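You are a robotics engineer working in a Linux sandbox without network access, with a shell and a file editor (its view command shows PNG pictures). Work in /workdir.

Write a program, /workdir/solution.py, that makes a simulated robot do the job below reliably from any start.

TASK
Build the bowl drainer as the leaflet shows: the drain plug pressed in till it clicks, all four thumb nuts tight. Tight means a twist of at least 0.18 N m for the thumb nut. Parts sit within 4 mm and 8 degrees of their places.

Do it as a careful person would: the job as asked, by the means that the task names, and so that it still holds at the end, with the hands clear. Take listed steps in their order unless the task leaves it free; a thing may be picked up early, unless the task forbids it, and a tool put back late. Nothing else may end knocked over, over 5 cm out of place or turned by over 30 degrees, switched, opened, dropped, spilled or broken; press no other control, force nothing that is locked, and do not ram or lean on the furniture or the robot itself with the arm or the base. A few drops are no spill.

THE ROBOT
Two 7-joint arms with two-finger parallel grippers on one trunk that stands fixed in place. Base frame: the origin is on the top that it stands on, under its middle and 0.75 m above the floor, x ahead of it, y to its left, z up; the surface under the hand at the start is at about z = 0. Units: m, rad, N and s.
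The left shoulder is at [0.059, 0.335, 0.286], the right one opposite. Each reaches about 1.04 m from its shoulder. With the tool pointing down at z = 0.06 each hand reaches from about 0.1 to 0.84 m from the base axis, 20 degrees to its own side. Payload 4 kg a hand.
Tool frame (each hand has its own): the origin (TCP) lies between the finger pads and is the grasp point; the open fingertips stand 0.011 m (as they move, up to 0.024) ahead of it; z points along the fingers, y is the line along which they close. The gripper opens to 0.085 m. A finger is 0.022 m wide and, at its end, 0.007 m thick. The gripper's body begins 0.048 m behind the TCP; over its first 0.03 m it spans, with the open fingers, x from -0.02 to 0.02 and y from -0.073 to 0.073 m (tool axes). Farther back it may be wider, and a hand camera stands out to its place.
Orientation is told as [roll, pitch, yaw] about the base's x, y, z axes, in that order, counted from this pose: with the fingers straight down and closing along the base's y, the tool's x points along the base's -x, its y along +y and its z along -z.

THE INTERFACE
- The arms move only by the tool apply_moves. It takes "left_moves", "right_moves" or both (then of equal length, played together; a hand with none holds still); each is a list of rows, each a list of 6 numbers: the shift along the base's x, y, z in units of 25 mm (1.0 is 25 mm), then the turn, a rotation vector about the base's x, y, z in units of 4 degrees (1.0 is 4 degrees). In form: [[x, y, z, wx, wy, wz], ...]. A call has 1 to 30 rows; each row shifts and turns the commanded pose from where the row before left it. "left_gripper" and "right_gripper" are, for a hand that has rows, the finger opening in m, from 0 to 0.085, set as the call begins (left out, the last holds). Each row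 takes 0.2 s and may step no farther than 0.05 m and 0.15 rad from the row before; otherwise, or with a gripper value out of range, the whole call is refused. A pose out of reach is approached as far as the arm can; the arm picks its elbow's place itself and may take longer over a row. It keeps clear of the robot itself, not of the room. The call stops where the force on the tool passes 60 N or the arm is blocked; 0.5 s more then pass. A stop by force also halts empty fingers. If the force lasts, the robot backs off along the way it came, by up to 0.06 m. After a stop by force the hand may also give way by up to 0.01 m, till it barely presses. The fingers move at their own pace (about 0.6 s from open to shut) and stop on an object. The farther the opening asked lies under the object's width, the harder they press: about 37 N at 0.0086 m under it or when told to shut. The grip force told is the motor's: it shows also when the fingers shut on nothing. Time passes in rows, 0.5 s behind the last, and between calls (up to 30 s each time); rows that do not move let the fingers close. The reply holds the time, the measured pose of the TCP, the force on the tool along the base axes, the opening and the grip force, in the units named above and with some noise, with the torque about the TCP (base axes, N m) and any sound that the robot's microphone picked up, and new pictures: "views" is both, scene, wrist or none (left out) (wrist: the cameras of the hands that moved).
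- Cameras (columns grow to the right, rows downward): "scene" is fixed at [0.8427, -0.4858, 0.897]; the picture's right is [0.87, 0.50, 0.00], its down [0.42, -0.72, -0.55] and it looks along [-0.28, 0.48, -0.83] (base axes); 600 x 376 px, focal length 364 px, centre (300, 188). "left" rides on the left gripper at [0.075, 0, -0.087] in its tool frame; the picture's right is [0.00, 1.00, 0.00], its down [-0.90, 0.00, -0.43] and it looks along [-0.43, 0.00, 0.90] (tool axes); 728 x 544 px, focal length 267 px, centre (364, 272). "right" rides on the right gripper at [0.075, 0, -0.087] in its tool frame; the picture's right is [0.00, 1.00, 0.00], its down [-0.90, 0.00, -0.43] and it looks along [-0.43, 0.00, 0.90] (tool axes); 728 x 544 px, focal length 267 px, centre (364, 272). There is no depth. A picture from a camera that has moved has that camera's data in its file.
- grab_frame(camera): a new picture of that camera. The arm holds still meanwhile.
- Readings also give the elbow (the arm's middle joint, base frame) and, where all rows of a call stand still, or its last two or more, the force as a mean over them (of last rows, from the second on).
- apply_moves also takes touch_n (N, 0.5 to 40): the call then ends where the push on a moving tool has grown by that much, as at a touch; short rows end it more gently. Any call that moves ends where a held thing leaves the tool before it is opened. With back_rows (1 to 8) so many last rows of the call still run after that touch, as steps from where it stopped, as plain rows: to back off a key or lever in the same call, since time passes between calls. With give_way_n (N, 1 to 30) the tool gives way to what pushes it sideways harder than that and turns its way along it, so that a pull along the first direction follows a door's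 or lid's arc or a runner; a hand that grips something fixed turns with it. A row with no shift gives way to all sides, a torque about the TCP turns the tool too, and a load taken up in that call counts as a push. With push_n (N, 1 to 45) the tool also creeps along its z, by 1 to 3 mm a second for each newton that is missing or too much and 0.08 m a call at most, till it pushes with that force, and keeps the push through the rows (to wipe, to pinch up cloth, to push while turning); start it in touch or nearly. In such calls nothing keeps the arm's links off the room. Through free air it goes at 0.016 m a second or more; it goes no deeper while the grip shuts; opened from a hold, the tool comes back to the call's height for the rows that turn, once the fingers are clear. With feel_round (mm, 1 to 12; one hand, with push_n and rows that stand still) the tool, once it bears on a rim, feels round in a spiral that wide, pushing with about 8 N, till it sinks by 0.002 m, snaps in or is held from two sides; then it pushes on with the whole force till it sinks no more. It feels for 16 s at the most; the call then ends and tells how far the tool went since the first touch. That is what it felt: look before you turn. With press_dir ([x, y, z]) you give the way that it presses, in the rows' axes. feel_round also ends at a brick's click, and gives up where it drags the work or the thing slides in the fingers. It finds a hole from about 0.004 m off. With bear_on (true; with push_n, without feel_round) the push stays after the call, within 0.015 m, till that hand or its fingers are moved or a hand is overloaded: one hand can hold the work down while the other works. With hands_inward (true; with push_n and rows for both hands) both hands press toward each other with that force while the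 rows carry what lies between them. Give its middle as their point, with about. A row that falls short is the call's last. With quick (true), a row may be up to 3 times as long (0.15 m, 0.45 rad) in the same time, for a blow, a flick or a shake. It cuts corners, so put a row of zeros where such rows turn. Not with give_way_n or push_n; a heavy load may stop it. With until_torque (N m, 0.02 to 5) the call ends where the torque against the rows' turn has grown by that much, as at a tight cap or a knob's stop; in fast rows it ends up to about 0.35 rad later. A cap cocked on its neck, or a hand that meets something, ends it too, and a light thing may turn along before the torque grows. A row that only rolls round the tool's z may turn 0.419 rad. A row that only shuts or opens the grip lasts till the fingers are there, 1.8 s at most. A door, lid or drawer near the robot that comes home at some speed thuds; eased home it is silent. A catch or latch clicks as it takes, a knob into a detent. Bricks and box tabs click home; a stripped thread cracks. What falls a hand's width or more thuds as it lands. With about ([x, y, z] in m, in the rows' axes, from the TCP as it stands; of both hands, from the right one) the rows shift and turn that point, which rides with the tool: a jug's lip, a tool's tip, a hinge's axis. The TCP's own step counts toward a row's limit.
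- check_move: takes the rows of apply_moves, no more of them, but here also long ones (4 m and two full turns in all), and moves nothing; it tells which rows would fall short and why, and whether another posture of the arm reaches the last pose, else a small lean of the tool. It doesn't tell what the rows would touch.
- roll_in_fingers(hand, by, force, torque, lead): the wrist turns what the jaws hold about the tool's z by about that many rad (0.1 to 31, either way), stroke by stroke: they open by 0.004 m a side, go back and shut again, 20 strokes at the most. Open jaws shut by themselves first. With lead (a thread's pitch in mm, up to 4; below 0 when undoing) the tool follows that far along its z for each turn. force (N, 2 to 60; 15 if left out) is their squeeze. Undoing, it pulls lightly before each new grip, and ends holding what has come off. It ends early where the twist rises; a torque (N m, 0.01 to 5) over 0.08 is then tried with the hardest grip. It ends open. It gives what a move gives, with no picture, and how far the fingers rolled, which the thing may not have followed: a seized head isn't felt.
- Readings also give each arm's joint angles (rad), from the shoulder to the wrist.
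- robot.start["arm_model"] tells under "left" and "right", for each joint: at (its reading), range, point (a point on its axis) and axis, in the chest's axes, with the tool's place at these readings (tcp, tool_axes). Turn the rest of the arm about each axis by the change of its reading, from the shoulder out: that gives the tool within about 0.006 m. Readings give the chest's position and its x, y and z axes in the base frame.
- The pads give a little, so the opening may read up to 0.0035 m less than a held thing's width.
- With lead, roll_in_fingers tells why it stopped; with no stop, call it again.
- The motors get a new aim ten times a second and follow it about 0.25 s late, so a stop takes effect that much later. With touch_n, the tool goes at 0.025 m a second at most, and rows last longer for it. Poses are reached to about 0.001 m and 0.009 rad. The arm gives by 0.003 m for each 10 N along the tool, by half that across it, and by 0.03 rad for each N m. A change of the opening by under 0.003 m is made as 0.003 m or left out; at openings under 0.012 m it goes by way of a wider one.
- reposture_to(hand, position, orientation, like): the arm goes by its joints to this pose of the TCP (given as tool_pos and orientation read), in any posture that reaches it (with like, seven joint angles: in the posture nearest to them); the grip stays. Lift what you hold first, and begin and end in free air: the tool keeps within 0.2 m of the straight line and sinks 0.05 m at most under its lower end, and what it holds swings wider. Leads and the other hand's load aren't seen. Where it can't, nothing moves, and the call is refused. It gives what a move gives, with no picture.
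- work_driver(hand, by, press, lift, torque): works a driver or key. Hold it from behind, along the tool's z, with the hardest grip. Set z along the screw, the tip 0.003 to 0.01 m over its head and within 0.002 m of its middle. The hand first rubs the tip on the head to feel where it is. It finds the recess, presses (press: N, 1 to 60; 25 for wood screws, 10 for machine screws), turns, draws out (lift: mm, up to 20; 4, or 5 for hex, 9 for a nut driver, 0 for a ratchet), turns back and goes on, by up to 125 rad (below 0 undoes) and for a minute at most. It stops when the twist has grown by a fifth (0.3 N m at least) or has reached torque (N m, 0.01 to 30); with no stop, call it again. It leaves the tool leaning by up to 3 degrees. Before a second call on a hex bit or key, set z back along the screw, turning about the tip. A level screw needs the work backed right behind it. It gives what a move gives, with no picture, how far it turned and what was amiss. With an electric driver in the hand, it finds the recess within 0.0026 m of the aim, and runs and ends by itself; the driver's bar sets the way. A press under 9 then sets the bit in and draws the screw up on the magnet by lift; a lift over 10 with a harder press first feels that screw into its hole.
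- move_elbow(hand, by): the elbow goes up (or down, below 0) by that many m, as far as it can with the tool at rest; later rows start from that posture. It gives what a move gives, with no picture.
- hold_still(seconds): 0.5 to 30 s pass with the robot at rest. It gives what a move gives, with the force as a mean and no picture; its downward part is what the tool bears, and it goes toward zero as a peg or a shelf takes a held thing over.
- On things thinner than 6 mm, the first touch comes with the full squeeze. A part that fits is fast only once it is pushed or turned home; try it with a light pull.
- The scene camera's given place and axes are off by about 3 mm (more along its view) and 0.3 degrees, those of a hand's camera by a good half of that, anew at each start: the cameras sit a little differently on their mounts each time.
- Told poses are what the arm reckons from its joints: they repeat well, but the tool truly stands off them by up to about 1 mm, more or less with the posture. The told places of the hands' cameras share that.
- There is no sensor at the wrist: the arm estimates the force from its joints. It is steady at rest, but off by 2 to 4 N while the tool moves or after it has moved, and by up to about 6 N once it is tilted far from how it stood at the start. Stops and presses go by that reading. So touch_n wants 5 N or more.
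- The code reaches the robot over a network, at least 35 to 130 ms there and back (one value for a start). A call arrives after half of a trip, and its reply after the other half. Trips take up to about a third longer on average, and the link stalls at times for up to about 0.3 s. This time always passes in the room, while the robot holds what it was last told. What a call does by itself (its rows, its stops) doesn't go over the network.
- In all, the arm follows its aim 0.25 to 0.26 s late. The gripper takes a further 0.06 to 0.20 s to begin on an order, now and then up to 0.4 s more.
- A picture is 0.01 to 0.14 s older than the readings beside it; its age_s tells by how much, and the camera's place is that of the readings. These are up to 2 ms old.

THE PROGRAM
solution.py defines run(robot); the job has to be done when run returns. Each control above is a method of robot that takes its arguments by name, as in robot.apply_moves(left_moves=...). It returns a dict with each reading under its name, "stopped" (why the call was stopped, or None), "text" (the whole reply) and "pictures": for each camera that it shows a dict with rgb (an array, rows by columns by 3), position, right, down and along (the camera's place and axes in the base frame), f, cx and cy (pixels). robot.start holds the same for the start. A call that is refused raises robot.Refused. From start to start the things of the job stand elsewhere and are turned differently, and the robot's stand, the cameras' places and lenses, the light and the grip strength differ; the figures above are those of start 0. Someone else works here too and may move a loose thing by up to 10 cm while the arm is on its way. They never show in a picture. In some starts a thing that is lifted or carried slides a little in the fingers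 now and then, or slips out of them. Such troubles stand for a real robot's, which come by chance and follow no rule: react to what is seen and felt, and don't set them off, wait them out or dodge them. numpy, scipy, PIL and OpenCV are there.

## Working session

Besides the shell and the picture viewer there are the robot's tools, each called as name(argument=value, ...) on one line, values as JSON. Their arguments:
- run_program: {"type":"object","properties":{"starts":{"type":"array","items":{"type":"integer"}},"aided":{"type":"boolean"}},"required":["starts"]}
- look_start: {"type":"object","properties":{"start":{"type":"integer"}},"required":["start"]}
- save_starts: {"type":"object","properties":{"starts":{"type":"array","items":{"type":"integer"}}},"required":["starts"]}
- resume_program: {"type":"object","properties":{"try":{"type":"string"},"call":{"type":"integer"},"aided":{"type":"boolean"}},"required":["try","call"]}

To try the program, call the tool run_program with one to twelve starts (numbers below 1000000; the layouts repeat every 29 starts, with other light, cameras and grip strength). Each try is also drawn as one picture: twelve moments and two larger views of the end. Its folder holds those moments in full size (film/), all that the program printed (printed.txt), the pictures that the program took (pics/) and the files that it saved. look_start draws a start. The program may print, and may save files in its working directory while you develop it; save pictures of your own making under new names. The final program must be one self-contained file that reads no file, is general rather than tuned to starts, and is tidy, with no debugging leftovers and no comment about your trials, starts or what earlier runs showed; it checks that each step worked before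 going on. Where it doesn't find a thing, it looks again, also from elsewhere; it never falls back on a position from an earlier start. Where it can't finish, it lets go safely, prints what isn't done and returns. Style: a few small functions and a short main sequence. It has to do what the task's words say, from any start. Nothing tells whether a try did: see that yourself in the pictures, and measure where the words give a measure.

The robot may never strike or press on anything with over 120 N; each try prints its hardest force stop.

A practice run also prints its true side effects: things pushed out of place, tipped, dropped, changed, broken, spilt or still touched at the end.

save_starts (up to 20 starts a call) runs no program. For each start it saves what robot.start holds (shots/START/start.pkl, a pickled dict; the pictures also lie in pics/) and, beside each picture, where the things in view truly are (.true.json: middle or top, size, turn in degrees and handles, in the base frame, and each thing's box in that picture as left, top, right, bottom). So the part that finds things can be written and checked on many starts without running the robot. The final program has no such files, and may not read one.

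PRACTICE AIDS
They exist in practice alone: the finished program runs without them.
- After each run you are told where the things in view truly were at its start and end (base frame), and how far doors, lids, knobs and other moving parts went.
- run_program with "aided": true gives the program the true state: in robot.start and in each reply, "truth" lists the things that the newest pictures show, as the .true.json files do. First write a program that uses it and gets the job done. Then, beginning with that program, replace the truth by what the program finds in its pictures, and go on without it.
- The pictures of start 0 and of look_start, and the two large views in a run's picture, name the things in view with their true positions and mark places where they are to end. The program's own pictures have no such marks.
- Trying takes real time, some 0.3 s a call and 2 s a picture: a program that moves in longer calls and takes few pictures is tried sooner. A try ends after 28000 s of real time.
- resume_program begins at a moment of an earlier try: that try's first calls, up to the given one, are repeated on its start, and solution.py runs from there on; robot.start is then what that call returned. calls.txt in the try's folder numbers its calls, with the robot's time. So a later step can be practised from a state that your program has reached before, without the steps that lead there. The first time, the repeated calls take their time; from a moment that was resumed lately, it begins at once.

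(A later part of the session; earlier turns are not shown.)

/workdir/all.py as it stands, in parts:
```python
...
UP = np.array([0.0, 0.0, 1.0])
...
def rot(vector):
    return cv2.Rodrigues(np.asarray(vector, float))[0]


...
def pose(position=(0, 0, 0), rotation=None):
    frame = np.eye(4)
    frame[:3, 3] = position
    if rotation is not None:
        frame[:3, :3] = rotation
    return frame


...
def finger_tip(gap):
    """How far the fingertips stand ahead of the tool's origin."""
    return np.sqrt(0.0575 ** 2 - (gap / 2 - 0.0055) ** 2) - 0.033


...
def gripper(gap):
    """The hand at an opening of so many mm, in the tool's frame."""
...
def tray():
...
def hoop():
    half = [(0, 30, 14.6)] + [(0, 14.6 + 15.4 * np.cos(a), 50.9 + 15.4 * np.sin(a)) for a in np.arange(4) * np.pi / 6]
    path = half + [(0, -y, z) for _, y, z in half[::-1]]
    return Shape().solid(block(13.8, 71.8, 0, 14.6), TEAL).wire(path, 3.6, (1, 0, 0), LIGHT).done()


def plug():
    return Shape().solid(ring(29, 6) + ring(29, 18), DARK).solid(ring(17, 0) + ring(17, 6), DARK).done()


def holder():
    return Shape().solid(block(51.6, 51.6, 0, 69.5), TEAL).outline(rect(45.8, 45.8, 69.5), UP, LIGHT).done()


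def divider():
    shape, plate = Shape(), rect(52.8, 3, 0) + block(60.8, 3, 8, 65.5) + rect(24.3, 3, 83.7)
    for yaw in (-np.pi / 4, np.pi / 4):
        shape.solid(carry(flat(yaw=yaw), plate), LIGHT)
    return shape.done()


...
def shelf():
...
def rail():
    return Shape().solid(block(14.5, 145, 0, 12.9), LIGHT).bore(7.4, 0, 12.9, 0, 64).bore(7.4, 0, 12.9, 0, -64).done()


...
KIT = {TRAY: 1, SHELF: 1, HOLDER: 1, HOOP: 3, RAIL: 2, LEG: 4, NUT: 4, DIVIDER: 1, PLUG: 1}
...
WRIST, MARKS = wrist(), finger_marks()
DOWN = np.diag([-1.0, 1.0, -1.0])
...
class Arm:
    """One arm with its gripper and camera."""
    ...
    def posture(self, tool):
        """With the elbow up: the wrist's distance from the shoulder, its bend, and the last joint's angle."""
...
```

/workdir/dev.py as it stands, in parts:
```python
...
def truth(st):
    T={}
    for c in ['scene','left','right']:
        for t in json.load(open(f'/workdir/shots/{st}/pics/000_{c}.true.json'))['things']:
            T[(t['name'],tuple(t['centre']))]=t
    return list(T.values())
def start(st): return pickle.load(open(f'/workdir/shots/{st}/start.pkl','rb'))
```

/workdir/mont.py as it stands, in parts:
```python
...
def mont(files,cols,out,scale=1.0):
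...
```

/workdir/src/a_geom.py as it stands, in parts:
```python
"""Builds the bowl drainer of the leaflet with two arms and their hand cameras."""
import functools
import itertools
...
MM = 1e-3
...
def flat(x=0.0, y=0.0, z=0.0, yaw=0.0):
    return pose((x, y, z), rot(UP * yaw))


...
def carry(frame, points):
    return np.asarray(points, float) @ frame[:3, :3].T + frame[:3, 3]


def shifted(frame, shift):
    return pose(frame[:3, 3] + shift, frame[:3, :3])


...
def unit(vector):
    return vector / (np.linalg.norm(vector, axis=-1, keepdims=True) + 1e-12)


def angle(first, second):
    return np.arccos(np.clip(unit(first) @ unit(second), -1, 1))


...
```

```bash
cd /workdir; cat lib.py dev.py mont.py t2.py; cat solution.py; cat runs/005_start0/calls.txt; cat runs/005_start0/printed.txt | head -50
```

```text
import os,sys
os.environ['OMP_NUM_THREADS']='1';os.environ['OPENBLAS_NUM_THREADS']='1'
import glob
exec(compile(''.join(open(f).read() for f in sorted(glob.glob('/workdir/src/[a-z]_*.py'))),'/workdir/all.py','exec'))
open('/workdir/all.py','w').write(''.join(open(f).read() for f in sorted(glob.glob('/workdir/src/[a-z]_*.py'))))
cv2.setNumThreads(1)
from dev import *
from mont import mont
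def draw(v,items,scale=2,gamma=1):
    im=cv2.resize((255*(v.image[:,:,::-1].clip(0,255)/255)**gamma).astype('u1'),None,fx=scale,fy=scale,interpolation=cv2.INTER_CUBIC)
    for sh,T in items:
        e=v.edges(sh,T,[(m,U) for m,U in items if U is not T],3000)
        for p in e.pixels: cv2.circle(im,tuple(((p+.5)*scale*8-4).astype(int)),5,(0,0,255),-1,shift=3)
    return im
def start_views(st):
    S=start(st);V=[View(S['pictures']['scene'],told_place(S['pictures']['scene']))]
    M=finger_marks();M.middle=CAMERA[:3,3]
    for side in('left','right'):
        p=S['pictures'][side];tool=pose(S[side+'_tool_pos'],told_place(p)[:3,:3]@CAMERA[:3,:3].T)
        P,q=fit(M,np.eye(4),[View(p,CAMERA)],spread(2.5,.15))
        V.append(View(p,tool@inverse(P)@CAMERA,tool,S[side+'_finger_gap']))
    return V
import json,glob,cv2,numpy as np,pickle
def load_pic(path):
    d=json.load(open(path.replace('.png','.json')))
    d={k:(np.array(v,float) if isinstance(v,list) else v) for k,v in d.items()}
    d['rgb']=cv2.imread(path)[:,:,::-1].copy(); d['path']=path
    return d
def rectify(p,z,x0,x1,y0,y1,res,T=np.eye(4),grid=0.01):
    xs=np.arange(x0,x1,res);ys=np.arange(y1,y0,-res)
    X,Y=np.meshgrid(xs,ys);P=np.stack([X,Y,np.full_like(X,z)],-1)@T[:3,:3].T+T[:3,3]-p['position']
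    d=P@p['along'];u=P@p['right']/d*p['f']+p['cx']-.5;v=P@p['down']/d*p['f']+p['cy']-.5
    im=cv2.remap(p['rgb'][:,:,::-1].copy(),u.astype('f4'),v.astype('f4'),cv2.INTER_CUBIC)
    if grid:
        for x in np.arange(np.ceil(x0/grid),x1/grid)*grid:
            c=int(round((x-x0)/res));im[:8,c:c+1]=(0,0,255);cv2.putText(im,'%d'%round(x*1000),(c-8,20),0,0.33,(0,255,255))
        for y in np.arange(np.ceil(y0/grid),y1/grid)*grid:
            c=int(round((y1-y)/res));im[c:c+1,:8]=(0,0,255);cv2.putText(im,'%d'%round(y*1000),(10,c+4),0,0.33,(0,255,255))
    return im
def truth(st):
    T={}
    for c in ['scene','left','right']:
        for t in json.load(open(f'/workdir/shots/{st}/pics/000_{c}.true.json'))['things']:
            T[(t['name'],tuple(t['centre']))]=t
    return list(T.values())
def start(st): return pickle.load(open(f'/workdir/shots/{st}/start.pkl','rb'))
import sys,cv2,numpy as np
def mont(files,cols,out,scale=1.0):
    ims=[cv2.imread(f) if isinstance(f,str) else f for f in files]
    ims=[cv2.resize(i,None,fx=scale,fy=scale,interpolation=cv2.INTER_AREA if scale<1 else cv2.INTER_CUBIC) for i in ims]
    h=max(i.shape[0] for i in ims);w=max(i.shape[1] for i in ims)
    rows=(len(ims)+cols-1)//cols
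    M=np.zeros((rows*h,cols*w,3),np.uint8)
    for k,i in enumerate(ims):
        r,c=divmod(k,cols);M[r*h:r*h+i.shape[0],c*w:c*w+i.shape[1]]=i
    cv2.imwrite(out,M)
if __name__=='__main__':
    mont(sys.argv[4:],int(sys.argv[2]),sys.argv[1],float(sys.argv[3]))
from lib import *
import time,lib
if os.environ.get('Q'): lib.log=lambda *a:0
for st in map(int,sys.argv[1:]):
    V=start_views(st);tr=truth(st);t0=time.time()
    B=Bench();B.find_mat(V)
    for k in KIT: B.find(k,V,B.mat,(1.1,.56))
    out=[]
    for t in tr:
        c=[x for x in B.things if x.kind.name==t['name'] and x.place is not None]
        x=min(c,key=lambda x:np.linalg.norm(x.middle-t['centre'])) if c else None
        if x is None or np.linalg.norm(x.middle-t['centre'])>.012: out.append('MISS '+t['name']+str(t['centre']))
        else:
            tl=np.degrees(angle(x.place[:3,2],UP));e=np.linalg.norm(x.middle-t['centre'])*1e3
            if abs(tl-t['tilt'])>4 or e>4 or x.quality<.58: out.append('%s e%.0f tilt %.0f/%d q%.2f'%(t['name'],e,tl,t['tilt'],x.quality))
    print('==',st,round(time.time()-t0),'unfound',[x.kind.name for x in B.things if x.place is None],out,flush=True)
import numpy as np, cv2, pickle
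from scipy.spatial.transform import Rotation as Rot
R0=np.array([[-1,0,0],[0,1,0],[0,0,-1.]])
def ori(o): return Rot.from_euler('xyz',o).as_matrix()
class H:
    def __init__(s,robot,name):
        s.r=robot;s.n=name;s.last=robot.start
    def pose(s): return np.array(s.last[s.n+'_tool_pos']),ori(s.last[s.n+'_orientation'])
    def go(s,p,o,**k):
        p0,r0=s.pose(); r1=ori(o)
        d=np.array(p)-p0; w=Rot.from_matrix(r1@r0.T).as_rotvec()
        n=int(max(1,np.ceil(np.linalg.norm(d)/0.04),np.ceil(np.linalg.norm(w)/0.14)))
        rows=[list(d/n/0.025)+list(np.degrees(w)/n/4)]*n
        s.last=s.r.apply_moves(**{s.n+'_moves':rows},**k)
        print(s.last['stopped'],s.pose()[0],s.last[s.n+'_orientation'],[t['centre'] for t in s.last.get('truth',[]) if t['name']=='drip tray'])
        return s.last
def run(robot):
    L=H(robot,'left');R=H(robot,'right')
    V=dict(views='wrist')
    R.go([0.45,-0.31,0.12],[0,0.44,0],**V)
    R.go([0.40,-0.40,0.05],[0,0,0],**V)
    R.go([0.52,-0.22,0.05],[0,0,0],**V)
    R.go([0.61,-0.28,0.05],[0,0,0],**V)
    R.go([0.61,-0.38,0.05],[0,0,0],**V)
    R.go([0.61,-0.20,0.06],[0,0,1.57],**V)
    R.go([0.61,-0.10,0.06],[0,-0.3,1.57],**V)
    R.go([0.45,-0.35,0.3],[0,0,0])
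    L.go([0.50,0.0,0.15],[0,0.44,0],**V)
    L.go([0.42,-0.12,0.07],[0,0,0],**V)
    L.go([0.48,-0.03,0.07],[0,0,0],**V)
    L.go([0.45,0.10,0.09],[0,0,0],**V)
    L.go([0.53,0.09,0.07],[0,0,0],**V)
    L.go([0.60,0.07,0.05],[0,0,0],**V)
    L.go([0.67,0.10,0.045],[0,0,0],**V)
    L.go([0.60,0.07,0.13],[0,0,0])
    L.go([0.43,0.255,0.12],[0,0,0],**V)
    L.go([0.42,0.22,0.12],[0,0,1.57],**V)
    L.go([0.42,0.17,0.11],[0,-0.5,1.57],**V)
    L.go([0.54,0.26,0.13],[0,0.3,0],**V)
    L.go([0.52,0.28,0.13],[0,0,-0.7],**V)
    L.go([0.53,0.38,0.13],[0,0,-1.57])
    L.go([0.54,0.385,0.05],[0,0,-1.57],**V)
    L.go([0.54,0.42,0.06],[0,-0.5,-1.57],**V)
    L.go([0.54,0.42,0.2],[0,0,-1.57],left_gripper=0.0,**V)
1 1.8 s apply_moves
2 3.2 s apply_moves
3 5.8 s apply_moves
4 7.7 s apply_moves
5 8.9 s apply_moves
6 11.2 s apply_moves
7 12.0 s apply_moves
8 14.2 s apply_moves
9 16.3 s apply_moves
10 17.9 s apply_moves
11 19.1 s apply_moves
12 20.6 s apply_moves
13 21.8 s apply_moves
14 22.8 s apply_moves
15 23.8 s apply_moves
16 25.0 s apply_moves
17 27.1 s apply_moves
18 30.1 s apply_moves
19 31.6 s apply_moves
20 35.0 s apply_moves
21 36.7 s apply_moves
22 38.6 s apply_moves
23 39.4 s apply_moves
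24 40.2 s apply_moves
25 41.4 s apply_moves
None [ 0.4503 -0.3109  0.1205] [0.002, 0.444, 0.0] [[0.462, 0.0, 0.021]]
None [ 0.4004 -0.3994  0.0496] [-0.001, -0.007, 0.002] [[0.462, 0.0, 0.021]]
None [ 0.5197 -0.2208  0.0504] [0.002, 0.002, -0.002] [[0.462, 0.0, 0.021]]
None [ 0.6099 -0.279   0.05  ] [-0.004, 0.0, 0.0] [[0.462, 0.0, 0.021]]
None [ 0.6102 -0.3807  0.05  ] [0.0, 0.0, 0.0] [[0.462, 0.0, 0.021]]
None [ 0.6099 -0.2802  0.0551] [0.002, 0.0, 0.862] [[0.462, 0.0, 0.021]]
None [ 0.6092 -0.2789  0.0555] [0.0, 0.002, 0.871] [[0.462, 0.0, 0.021]]
None [ 0.4497 -0.3495  0.3004] [-0.002, -0.003, 0.0] [[0.462, 0.0, 0.021]]
None [ 4.989e-01 -3.000e-04  1.491e-01] [0.003, 0.44, 0.003] [[0.462, 0.0, 0.021]]
None [ 0.4213 -0.1189  0.0708] [0.002, -0.002, -0.007] [[0.462, 0.0, 0.021]]
None [ 0.4796 -0.0309  0.0701] [-0.003, 0.001, -0.001] [[0.462, 0.0, 0.021]]
None [0.4497 0.1005 0.0902] [-0.002, -0.002, 0.0] [[0.462, 0.0, 0.021]]
None [0.5307 0.0897 0.0695] [0.0, 0.003, 0.001] [[0.462, 0.0, 0.021]]
None [0.5999 0.0697 0.05  ] [0.0, 0.003, 0.0] [[0.462, 0.0, 0.021]]
None [0.6703 0.1014 0.045 ] [-0.002, 0.003, 0.0] [[0.462, 0.0, 0.021]]
None [0.5994 0.0691 0.1301] [0.003, -0.012, 0.002] [[0.462, 0.0, 0.021]]
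None [0.431  0.2551 0.121 ] [-0.003, 0.002, 0.002] [[0.462, 0.0, 0.021]]
None [0.42   0.2199 0.1192] [0.005, 0.005, 1.571] [[0.462, 0.0, 0.021]]
None [0.4196 0.1703 0.1098] [-0.005, -0.5, 1.574] [[0.462, 0.0, 0.021]]
None [0.5411 0.26   0.1311] [-0.002, 0.299, -0.003] [[0.462, 0.0, 0.021]]
None [0.5199 0.28   0.1297] [0.005, -0.004, -0.707] [[0.462, 0.0, 0.021]]
None [0.5222 0.32   0.1293] [0.002, 0.0, -1.047] [[0.462, 0.0, 0.021]]
None [0.5215 0.3209 0.1293] [0.002, 0.002, -1.056] [[0.462, 0.0, 0.021]]
None [0.521  0.3218 0.1283] [0.002, 0.002, -1.056] [[0.462, 0.0, 0.021]]
None [0.5203 0.3227 0.1294] [0.002, 0.002, -1.056] [[0.462, 0.0, 0.021]]
```

View /workdir/start0/pics/000_scene.png

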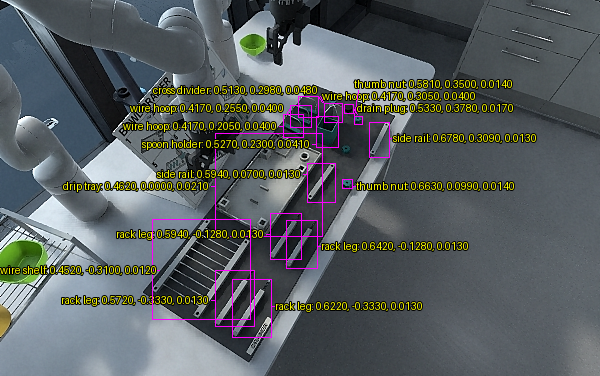

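```bash
cd /workdir; ls runs/005_start0 runs/005_start0/pics | head -80; python3 -c "
from dev import *
S=start(0)
print(S.keys())
print(S['arm_model'])
print(S['text'])
for t in truth(0): print(t)
"
```

```text
runs/005_start0:
calls.txt
film
film.png
pics
printed.txt
solution.py

runs/005_start0/pics:
000_left.json
000_left.png
000_right.json
000_right.png
000_scene.json
000_scene.png
001_right.json
001_right.png
002_right.json
002_right.png
003_right.json
003_right.png
005_right.json
005_right.png
006_right.json
006_right.png
007_right.json
007_right.png
009_right.json
009_right.png
011_left.json
011_left.png
013_left.json
013_left.png
014_left.json
014_left.png
015_left.json
015_left.png
016_left.json
016_left.png
018_left.json
018_left.png
019_left.json
019_left.png
021_left.json
021_left.png
023_left.json
023_left.png
024_left.json
024_left.png
025_left.json
025_left.png
027_left.json
027_left.png
029_left.json
029_left.png
030_left.json
030_left.png
032_left.json
032_left.png
dict_keys(['stopped', 'text', 'time_s', 'left_tool_pos', 'left_orientation', 'left_force', 'left_moment', 'left_finger_gap', 'left_finger_force', 'left_joint angles', 'left_elbow', 'right_tool_pos', 'right_orientation', 'right_force', 'right_moment', 'right_finger_gap', 'right_finger_force', 'right_joint angles', 'right_elbow', 'chest position', 'chest axes', 'pictures', 'arm_model'])
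{'left': {'at': [-0.09861, 0.24574, -0.61645, 1.55788, 0.14329, 1.38352, 2.61136], 'range': [[-3.05433, 3.05433], [-2.19911, 2.19911], [-3.05433, 3.05433], [0.03491, 2.53073], [-3.05433, 3.05433], [-2.04204, 2.04204], [-3.05433, 3.05433]], 'point': [[0.06, 0.33, -0.1283], [0.0595, 0.3353, 0.0], [0.1098, 0.3467, 0.2041], [0.1577, 0.3462, 0.4091], [0.3313, 0.2371, 0.3712], [0.421, 0.1843, 0.3515], [0.4209, 0.1841, 0.184]], 'axis': [[0.0, 0.0, -1.0], [-0.0984, 0.9951, 0.0], [0.2421, 0.0239, 0.97], [0.4777, 0.8672, -0.1406], [0.8476, -0.497, -0.186], [0.5058, 0.8627, -0.0004], [0.0, -0.0004, -1.0]], 'slides': [False, False, False, False, False, False, False], 'tcp': [0.4209, 0.184, 0.042], 'tool_axes': [[-1.0, 0.0, 0.0], [0.0, 1.0, -0.0004], [0.0, -0.0004, -1.0]]}, 'right': {'at': [0.00087, 0.38834, -0.62937, 1.66016, 0.24504, 1.17199, 2.45219], 'range': [[-3.05433, 3.05433], [-2.19911, 2.19911], [-3.05433, 3.05433], [0.03491, 2.53073], [-3.05433, 3.05433], [-2.04204, 2.04204], [-3.05433, 3.05433]], 'point': [[0.06, -0.33, -0.1283], [0.06, -0.3354, 0.0], [0.1397, -0.3417, 0.1947], [0.2159, -0.3365, 0.3909], [0.3606, -0.209, 0.3115], [0.4358, -0.1467, 0.2705], [0.4358, -0.1465, 0.103]], 'axis': [[0.0, 0.0, 1.0], [-0.0009, 1.0, 0.0], [-0.3787, -0.0003, -0.9255], [-0.5455, 0.8079, 0.2229], [-0.7109, -0.5869, 0.3875], [-0.6369, 0.771, -0.0007], [-0.0011, 0.0, 1.0]], 'slides': [False, False, False, False, False, False, False], 'tcp': [0.436, -0.1465, -0.039], 'tool_axes': [[-1.0, -0.001, -0.0011], [-0.001, 1.0, 0.0], [0.0011, 0.0, -1.0]]}}
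time_s: 0.0
left_tool_pos: [0.4206, 0.1843, 0.3275]
left_orientation: [0.0, 0.0, 0.0]
left_force: [0.0, 0.0, 0.0]
left_moment: [0.0, 0.0, 0.0]
left_finger_gap: 0.0853
left_finger_force: 0.1
left_joint angles: [-0.098, 0.246, -0.616, 1.559, 0.143, 1.384, 2.611]
left_elbow: [0.1578, 0.346, 0.6951]
right_tool_pos: [0.4359, -0.1464, 0.2468]
right_orientation: [0.0, -0.002, 0.002]
right_force: [0.0, 0.0, 0.0]
right_moment: [0.0, 0.0, 0.0]
right_finger_gap: 0.0853
right_finger_force: 0.1
right_joint angles: [0.002, 0.389, -0.63, 1.66, 0.244, 1.171, 2.452]
right_elbow: [0.216, -0.3361, 0.6772]
chest position: [0.0001, 0.0001, 0.2858]
chest axes: [[1.0, 0.0004, 0.0], [-0.0004, 1.0, 0.0], [0.0, 0.0, 1.0]]
{'name': 'drip tray', 'centre': [0.462, 0.0, 0.021], 'size': [0.32, 0.17, 0.03], 'yaw': 90.0, 'tilt': 0, 'foot_top_z': [0.006, 0.036], 'box': [354, 159, 648, 295]}
{'name': 'wire hoop', 'centre': [0.417, 0.205, 0.04], 'size': [0.014, 0.072, 0.068], 'yaw': 86.0, 'tilt': 0, 'foot_top_z': [0.006, 0.074], 'box': [638, 163, 728, 234]}
{'name': 'wire hoop', 'centre': [0.417, 0.255, 0.04], 'size': [0.014, 0.072, 0.068], 'yaw': 90.0, 'tilt': 0, 'foot_top_z': [0.006, 0.074], 'box': [680, 163, 728, 231]}
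{'name': 'wire hoop', 'centre': [0.417, 0.305, 0.04], 'size': [0.014, 0.072, 0.068], 'yaw': 94.0, 'tilt': 0, 'foot_top_z': [0.006, 0.074], 'box': [721, 212, 728, 227]}
{'name': 'rack leg', 'centre': [0.572, -0.333, 0.013], 'size': [0.013, 0.013, 0.154], 'yaw': -85.0, 'tilt': 90, 'foot_top_z': [0.006, 0.019], 'box': [177, 301, 289, 313]}
{'name': 'rack leg', 'centre': [0.622, -0.333, 0.013], 'size': [0.013, 0.013, 0.154], 'yaw': -85.0, 'tilt': 90, 'foot_top_z': [0.006, 0.019], 'box': [187, 329, 293, 341]}
{'name': 'rack leg', 'centre': [0.594, -0.128, 0.013], 'size': [0.013, 0.013, 0.154], 'yaw': -85.0, 'tilt': 90, 'foot_top_z': [0.006, 0.019], 'box': [325, 314, 431, 326]}
{'name': 'rack leg', 'centre': [0.642, -0.128, 0.013], 'size': [0.013, 0.013, 0.154], 'yaw': -85.0, 'tilt': 90, 'foot_top_z': [0.006, 0.019], 'box': [326, 339, 427, 352]}
{'name': 'wire shelf', 'centre': [0.452, -0.31, 0.012], 'size': [0.225, 0.143, 0.012], 'yaw': 92.0, 'tilt': 0, 'foot_top_z': [0.006, 0.018], 'box': [115, 159, 329, 280]}
{'name': 'side rail', 'centre': [0.594, 0.07, 0.013], 'size': [0.014, 0.145, 0.013], 'yaw': 178.0, 'tilt': 0, 'foot_top_z': [0.006, 0.019], 'box': [488, 313, 567, 328]}
{'name': 'side rail', 'centre': [0.678, 0.309, 0.013], 'size': [0.014, 0.145, 0.013], 'yaw': -177.0, 'tilt': 0, 'foot_top_z': [0.006, 0.019], 'box': [599, 356, 703, 372]}
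{'name': 'spoon holder', 'centre': [0.527, 0.23, 0.041], 'size': [0.052, 0.052, 0.07], 'yaw': 96.0, 'tilt': 0, 'foot_top_z': [0.006, 0.076], 'box': [614, 259, 728, 325]}
{'name': 'cross divider', 'centre': [0.513, 0.298, 0.048], 'size': [0.044, 0.044, 0.084], 'yaw': 8.0, 'tilt': 0, 'foot_top_z': [0.006, 0.09], 'box': [684, 254, 728, 309]}
{'name': 'drain plug', 'centre': [0.533, 0.378, 0.017], 'size': [0.029, 0.029, 0.021], 'yaw': 3.0, 'tilt': 0, 'foot_top_z': [0.006, 0.027]}
{'name': 'thumb nut', 'centre': [0.663, 0.099, 0.014], 'size': [0.026, 0.026, 0.016], 'yaw': -57.0, 'tilt': 0, 'foot_top_z': [0.006, 0.022]}
{'name': 'thumb nut', 'centre': [0.581, 0.35, 0.014], 'size': [0.026, 0.026, 0.016], 'yaw': 109.0, 'tilt': 0, 'foot_top_z': [0.006, 0.022], 'box': [706, 306, 727, 324]}
```

```bash
cd /workdir; cat > t3.py <<'E'
from lib import *
class R: pass
for st in range(0,29,4):
    r=R();r.start=start(st)
    for side in('left','right'):
        a=Arm(r,side)
        print(st,side,np.round(a.posture(a.tool),2),a.joints[5:],round(a.roll_zero,3),a.spin,np.round([a.upper,a.fore,a.hand],3),a.shoulder.round(3), r.start['chest axes'][0])
r.start=start(0)
a=Arm(r,'right');print(a.posture(pose((.61,-.28,.055),rot(UP*.865)@DOWN)))
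a=Arm(r,'left');print(a.posture(pose((.522,.32,.129),rot(UP*-1.05)@DOWN)))
print([ (n,len(s.hull_points),len(s.planes)) for n,s in [('g',gripper(30)),('w',WRIST)]+[(k.name,k.shape) for k in KIT]])
E
python3 t3.py
```

```text
0 left [0.53 1.37 2.74] [1.384, 2.611] 4.712 -1.0 [0.421 0.314 0.31 ] [0.06  0.335 0.286] [1.0, 0.0004, 0.0]
0 right [0.5  1.15 2.68] [1.171, 2.452] 1.571 1.0 [0.421 0.314 0.31 ] [ 0.06  -0.335  0.286] [1.0, 0.0004, 0.0]
4 left [0.52 1.25 2.66] [1.272, 2.456] 4.712 -1.0 [0.421 0.314 0.31 ] [0.06  0.335 0.286] [1.0, 0.0, 0.0]
4 right [0.51 1.2  2.97] [1.382, 2.368] 1.571 1.0 [0.421 0.314 0.31 ] [ 0.057 -0.334  0.286] [1.0, 0.0, 0.0]
8 left [0.67 1.67 2.62] [1.674, 2.531] 4.712 -1.0 [0.421 0.314 0.31 ] [0.062 0.335 0.286] [1.0, 0.0, 0.0]
8 right [ 0.51  1.35 -3.13] [1.55, 2.496] 1.571 1.0 [0.421 0.314 0.31 ] [ 0.056 -0.333  0.286] [1.0, 0.0, 0.0]
12 left [0.54 1.2  2.55] [1.215, 2.398] 4.712 -1.0 [0.421 0.315 0.31 ] [0.062 0.335 0.286] [1.0, 0.0, 0.0]
12 right [0.46 1.38 3.02] [1.562, 2.311] 1.571 1.0 [0.421 0.314 0.31 ] [ 0.065 -0.328  0.286] [1.0, 0.0, 0.0]
16 left [0.57 1.44 2.63] [1.445, 2.478] 4.712 -1.0 [0.421 0.314 0.31 ] [0.061 0.335 0.286] [1.0, 0.0, 0.0]
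16 right [0.52 1.3  3.05] [1.513, 2.389] 1.571 1.0 [0.421 0.314 0.31 ] [ 0.056 -0.334  0.286] [1.0, 0.0, 0.0]
20 left [0.5  1.14 2.69] [1.161, 2.473] 4.712 -1.0 [0.421 0.314 0.31 ] [0.06  0.335 0.286] [1.0, 0.0004, 0.0]
20 right [0.55 1.45 2.72] [1.47, 2.522] 1.571 1.0 [0.421 0.314 0.31 ] [ 0.059 -0.335  0.286] [1.0, 0.0004, 0.0]
24 left [0.52 1.28 2.69] [1.295, 2.492] 4.712 -1.0 [0.421 0.315 0.31 ] [0.06  0.335 0.286] [1.0, 0.0, 0.0]
24 right [0.56 1.46 2.98] [1.557, 2.555] 1.571 1.0 [0.421 0.314 0.31 ] [ 0.057 -0.334  0.286] [1.0, 0.0, 0.0]
28 left [0.54 1.3  2.64] [1.312, 2.475] 4.712 -1.0 [0.421 0.314 0.31 ] [0.061 0.335 0.286] [1.0, 0.0, 0.0]
28 right [ 0.48  1.17 -3.07] [1.351, -2.45] -4.712 1.0 [0.421 0.314 0.31 ] [ 0.064 -0.334  0.286] [1.0, 0.0, 0.0]
(np.float64(0.5582488784964107), np.float64(0.8687215383776792), np.float64(-2.3767859914849385))
(np.float64(0.4872045354239373), np.float64(0.8648356444925427), np.float64(-2.1248520697023725))
[('g', 504, 78), ('w', 276, 16), ('drip tray', 1910, 114), ('wire shelf', 1274, 84), ('spoon holder', 232, 6), ('wire hoop', 170, 78), ('side rail', 208, 6), ('rack leg', 196, 18), ('thumb nut', 160, 36), ('cross divider', 272, 20), ('drain plug', 128, 36)]
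```

```bash
cd /workdir; python3 - <<'E'
from lib import *
from dev import *
# close-ups of the plug and nut, as seen in run 005
fs=sorted(glob.glob('runs/005_start0/pics/0*_*.png'))
sel=[f for f in fs if any(k in f for k in('019_left','029_left','030_left','011_left'))]
mont(sel,2,'v/a.png',1.0)
E
```

```text
(no output)
```

View /workdir/v/a.png

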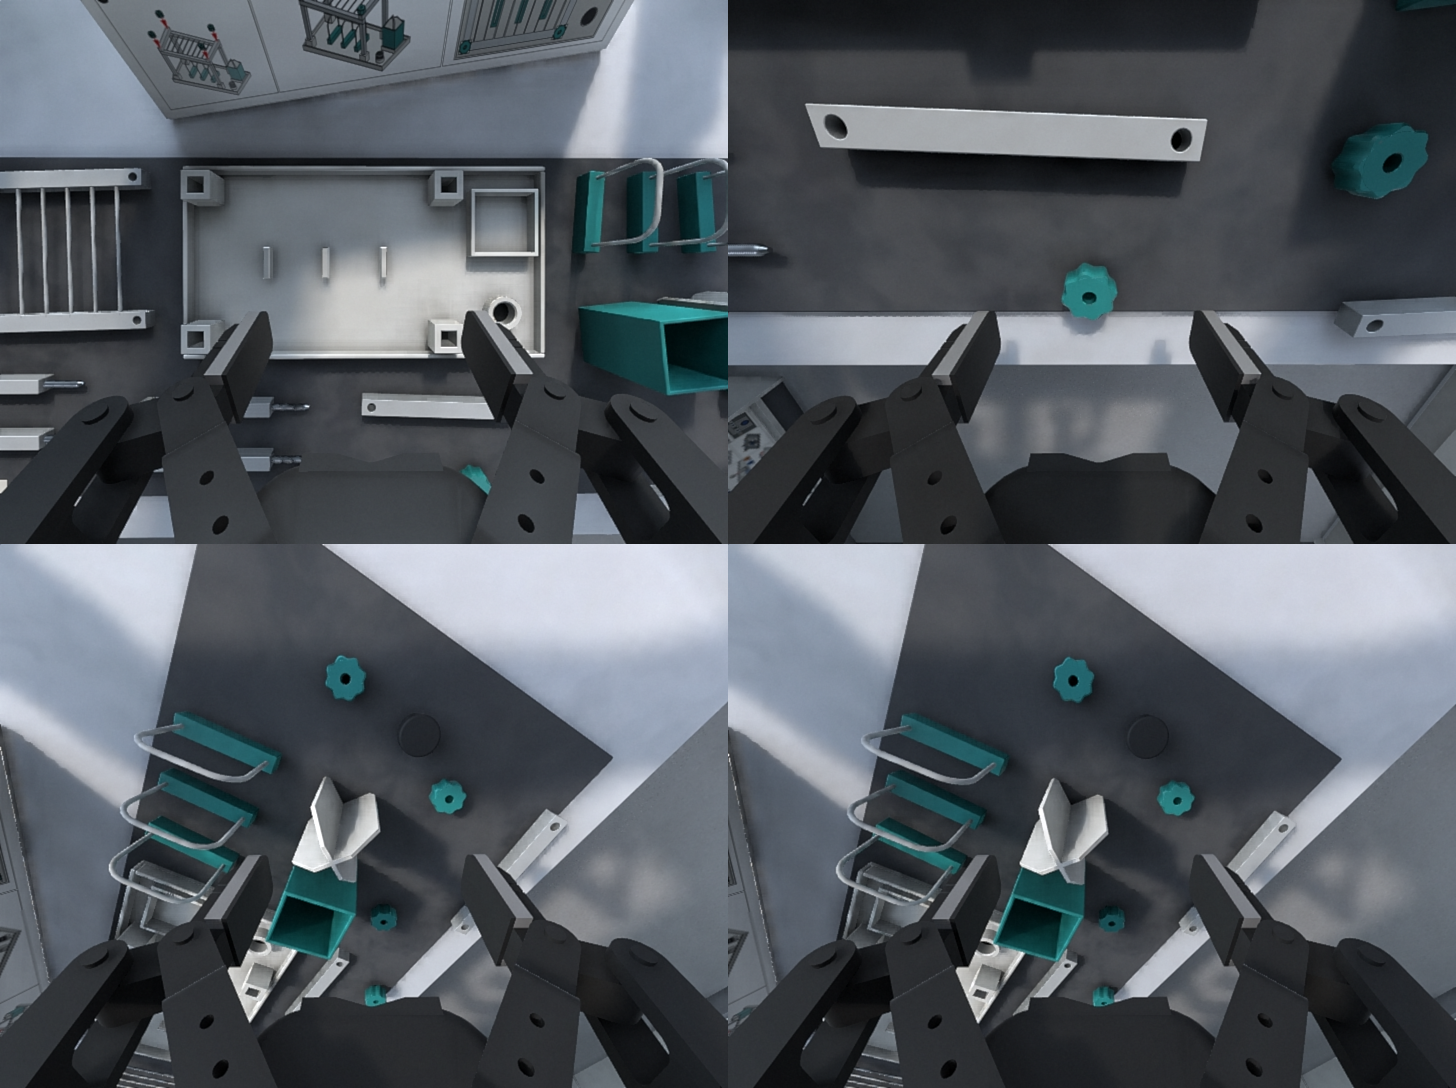

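```bash
cd /workdir; cat > src/f_kinds.py <<'E'


# ---------------------------------------------------------------- the kinds of parts

X, Y = np.eye(3)[:2]
MAT = 6 * MM
Hold = collections.namedtuple("Hold", "tool width opening cost")


def holds(centre, closing, width, opening, leans, depths, cost=0.0):
    """Tool poses on an upright part (mm): leaning about the closing line, the tips so far past a point."""
    for lean, depth, side in itertools.product(sorted({*leans, *(-np.array(leans))}), depths, (1, -1)):
        ahead = rot(closing * np.radians(lean)) @ -UP
        origin = np.array(centre) * MM + ahead * (depth * MM - finger_tip(width * MM))
        tool = pose(origin, np.column_stack([np.cross(side * closing, ahead), side * closing, ahead]))
        foot_hidden = max(0.0, 0.3 - angle((tool @ CAMERA)[:3, 3], UP)) * 10
        yield Hold(tool, width * MM, opening * MM, cost + foot_hidden + abs(abs(lean) - leans[0]) / 20 + (depths[0] - depth) / 4)


class Kind:
    """A kind of part: its shape, how often that repeats round its axis, how it can lie and how it can be held."""

    def __init__(self, name, shape, repeats, leans, entry=0, fitting=(), righting=()):
        self.name, self.shape, self.repeats, self.entry = name, shape, repeats, entry * MM
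        self.twins = [flat(yaw=2 * np.pi * k / repeats) for k in range(repeats)]
        self.holds = self.distinct(itertools.chain(*fitting))
        self.all_holds = self.holds + self.distinct(itertools.chain(*righting))
        self.rests = []
        for lean in leans:
            turn = pose(rotation=rot(Y * np.radians(lean)))
            x, y, _ = carry(turn, shape.middle)
            self.rests.append(shifted(turn, (-x, -y, MAT - carry(turn, shape.corners)[:, 2].min())))

    def distinct(self, ways):
        kept = []
        for hold in ways:
            if all(np.abs(self.twins @ hold.tool - other.tool).max((1, 2)).min() > 1e-6 for other in kept):
                kept.append(hold)
        return kept


FLATS, PLATE = rot(UP * np.pi / 8) @ Y, unit(Y - X)
TRAY = Kind("drip tray", tray(), 1, [0])
HOOP = Kind("wire hoop", hoop(), 2, [0, 94], 9,
            [holds((0, 0, 7.5), X, 13.8, 30, (0, 10, 20), (5, 3, 1)), holds((0, 0, 7.5), X, 13.8, 24, (0, 10), (5, 3), 1)],
            [holds((0, 0, 8), Y, 71.8, 85, (45, 30, 60), (7, 4, 1, -2))])
PLUG = Kind("drain plug", plug(), 8, [0, 92, 180], 8,
            [holds((0, 0, 13), Y, 29, 45, (0, 15, 30, 45, 60), (5, 3, 1))],
            [holds((0, 0, 13), Y, 29, 45, (135,), (5, 3, 1))])
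HOLDER = Kind("spoon holder", holder(), 4, [0, 90, 180], 12,
              [holds((0, 0, 58), Y, 51.6, 70, (0, 15, 30, 45, 60), (10,))],
              [holds((0, 0, 35), Y, 51.6, 70, (45, 135), (10,))])
DIVIDER = Kind("cross divider", divider(), 4, [0, 90], 67,
               [holds((12, 12, 75), PLATE, 3, 16, (0, 15), (5, 3))],
               [holds((13.5, 13.5, 55), PLATE, 3, 16, (45, 30, 60), (7, 4))])
LEG = Kind("rack leg", leg(), 4, [90], 24,
           [holds((0, 0, height), Y, 12.7, 30, (45, 35, 55), (-1, -3), cost) for height, cost in ((85, 0), (100, 0.5))])
SHELF = Kind("wire shelf", shelf(), 2, [0], 34,
             [holds((x, y, 7), X, 47, 62, (0, 10, 20), (5, 3.5, 2), (x + abs(y)) / 15) for x in (0, 22) for y in (0, -20, 20)])
RAIL = Kind("side rail", rail(), 2, [0, 90], 23,
            [holds((0, y, 6.5), X, 14.5, 30, (0, 15, 30), (4, 2, 0), y / 15) for y in (0, 25)],
            [holds((0, end * 60, 6.5), X, 14.5, 30, (45,), (0,), 9) for end in ()])
NUT = Kind("thumb nut", nut(), 8, [0, 40, 90, 180], 4,
           [holds((0, 0, 10), FLATS, 24.6, 40, (0,), (4.5, 3, 1.5))],
           [holds((0, 0, 10), FLATS, 24.6, 40, (25, 45, 65, 135), (4, 1.5, -1))])
KIT = {TRAY: 1, SHELF: 1, HOLDER: 1, HOOP: 3, LEG: 4, RAIL: 2, NUT: 4, DIVIDER: 1, PLUG: 1}


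def seats(spots, height):
    return [flat(x * MM, y * MM, height * MM) for x, y in spots]


LEAFLET_STEPS = [(HOOP, seats(RIBS, 6)), (PLUG, seats([DRAIN], 13.5)), (HOLDER, seats([POCKET], 6)),
                 (DIVIDER, seats([POCKET], 9)), (LEG, seats(SOCKETS, 6)), (SHELF, seats([(-35, 0)], 126)),
                 (RAIL, seats([(70, 0), (-140, 0)], 137.3)), (NUT, seats(SOCKETS, 150.2))]
E
sed -i 's/^import functools/import collections\nimport functools/' src/a_geom.py
python3 - <<'E'
import re
f='/workdir/src/f_kinds.py';s=open(f).read()
s=s.replace(""",
            [holds((0, end * 60, 6.5), X, 14.5, 30, (45,), (0,), 9) for end in ()])""",")")
open(f,'w').write(s)
E
python3 -c "
from dev import *
for st in range(29):
    print(st,[(t['name'][-4:],t['size'],t['tilt'],t['foot_top_z']) for t in truth(st) if t['name'] in('drain plug',)],[(t['size'][2]) for t in truth(st) if t['name']=='rack leg'][:1])
" | head -30
```

```text
0 [('plug', [0.029, 0.029, 0.021], 0, [0.006, 0.027])] [0.154]
1 [('plug', [0.029, 0.029, 0.021], 0, [0.006, 0.027])] [0.154]
2 [('plug', [0.029, 0.029, 0.021], 0, [0.006, 0.027])] [0.154]
3 [('plug', [0.029, 0.029, 0.021], 0, [0.006, 0.027])] [0.154]
4 [('plug', [0.029, 0.029, 0.021], 0, [0.006, 0.027])] [0.154]
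5 [('plug', [0.029, 0.029, 0.021], 94, [-0.003, 0.031])] [0.154]
6 [('plug', [0.029, 0.029, 0.021], 94, [-0.007, 0.035])] [0.154]
7 [('plug', [0.029, 0.029, 0.021], 0, [0.006, 0.027])] [0.154]
8 [('plug', [0.029, 0.029, 0.021], 0, [0.006, 0.027])] [0.154]
9 [('plug', [0.029, 0.029, 0.021], 0, [0.006, 0.027])] [0.154]
10 [('plug', [0.029, 0.029, 0.021], 0, [0.006, 0.027])] [0.154]
11 [('plug', [0.029, 0.029, 0.021], 0, [0.006, 0.027])] [0.154]
12 [('plug', [0.029, 0.029, 0.021], 0, [0.006, 0.027])] [0.154]
13 [('plug', [0.029, 0.029, 0.021], 0, [0.006, 0.027])] [0.154]
14 [('plug', [0.029, 0.029, 0.021], 0, [0.006, 0.027])] [0.154]
15 [('plug', [0.029, 0.029, 0.021], 94, [-0.003, 0.031])] [0.154]
16 [('plug', [0.029, 0.029, 0.021], 0, [0.006, 0.027])] [0.154]
17 [('plug', [0.029, 0.029, 0.021], 94, [-0.003, 0.031])] [0.154]
18 [('plug', [0.029, 0.029, 0.021], 94, [-0.003, 0.031])] [0.154]
19 [('plug', [0.029, 0.029, 0.021], 0, [0.006, 0.027])] [0.154]
20 [('plug', [0.029, 0.029, 0.021], 94, [-0.003, 0.031])] [0.154]
21 [('plug', [0.029, 0.029, 0.021], 0, [0.006, 0.027])] [0.154]
22 [('plug', [0.029, 0.029, 0.021], 0, [0.006, 0.027])] [0.154]
23 [('plug', [0.029, 0.029, 0.021], 0, [0.006, 0.027])] [0.154]
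24 [('plug', [0.029, 0.029, 0.021], 94, [-0.007, 0.035])] [0.154]
25 [('plug', [0.029, 0.029, 0.021], 0, [0.006, 0.027])] [0.154]
26 [('plug', [0.029, 0.029, 0.021], 0, [0.006, 0.027])] [0.154]
27 [('plug', [0.029, 0.029, 0.021], 94, [-0.003, 0.031])] [0.154]
28 [('plug', [0.029, 0.029, 0.021], 0, [0.006, 0.027])] [0.154]
```

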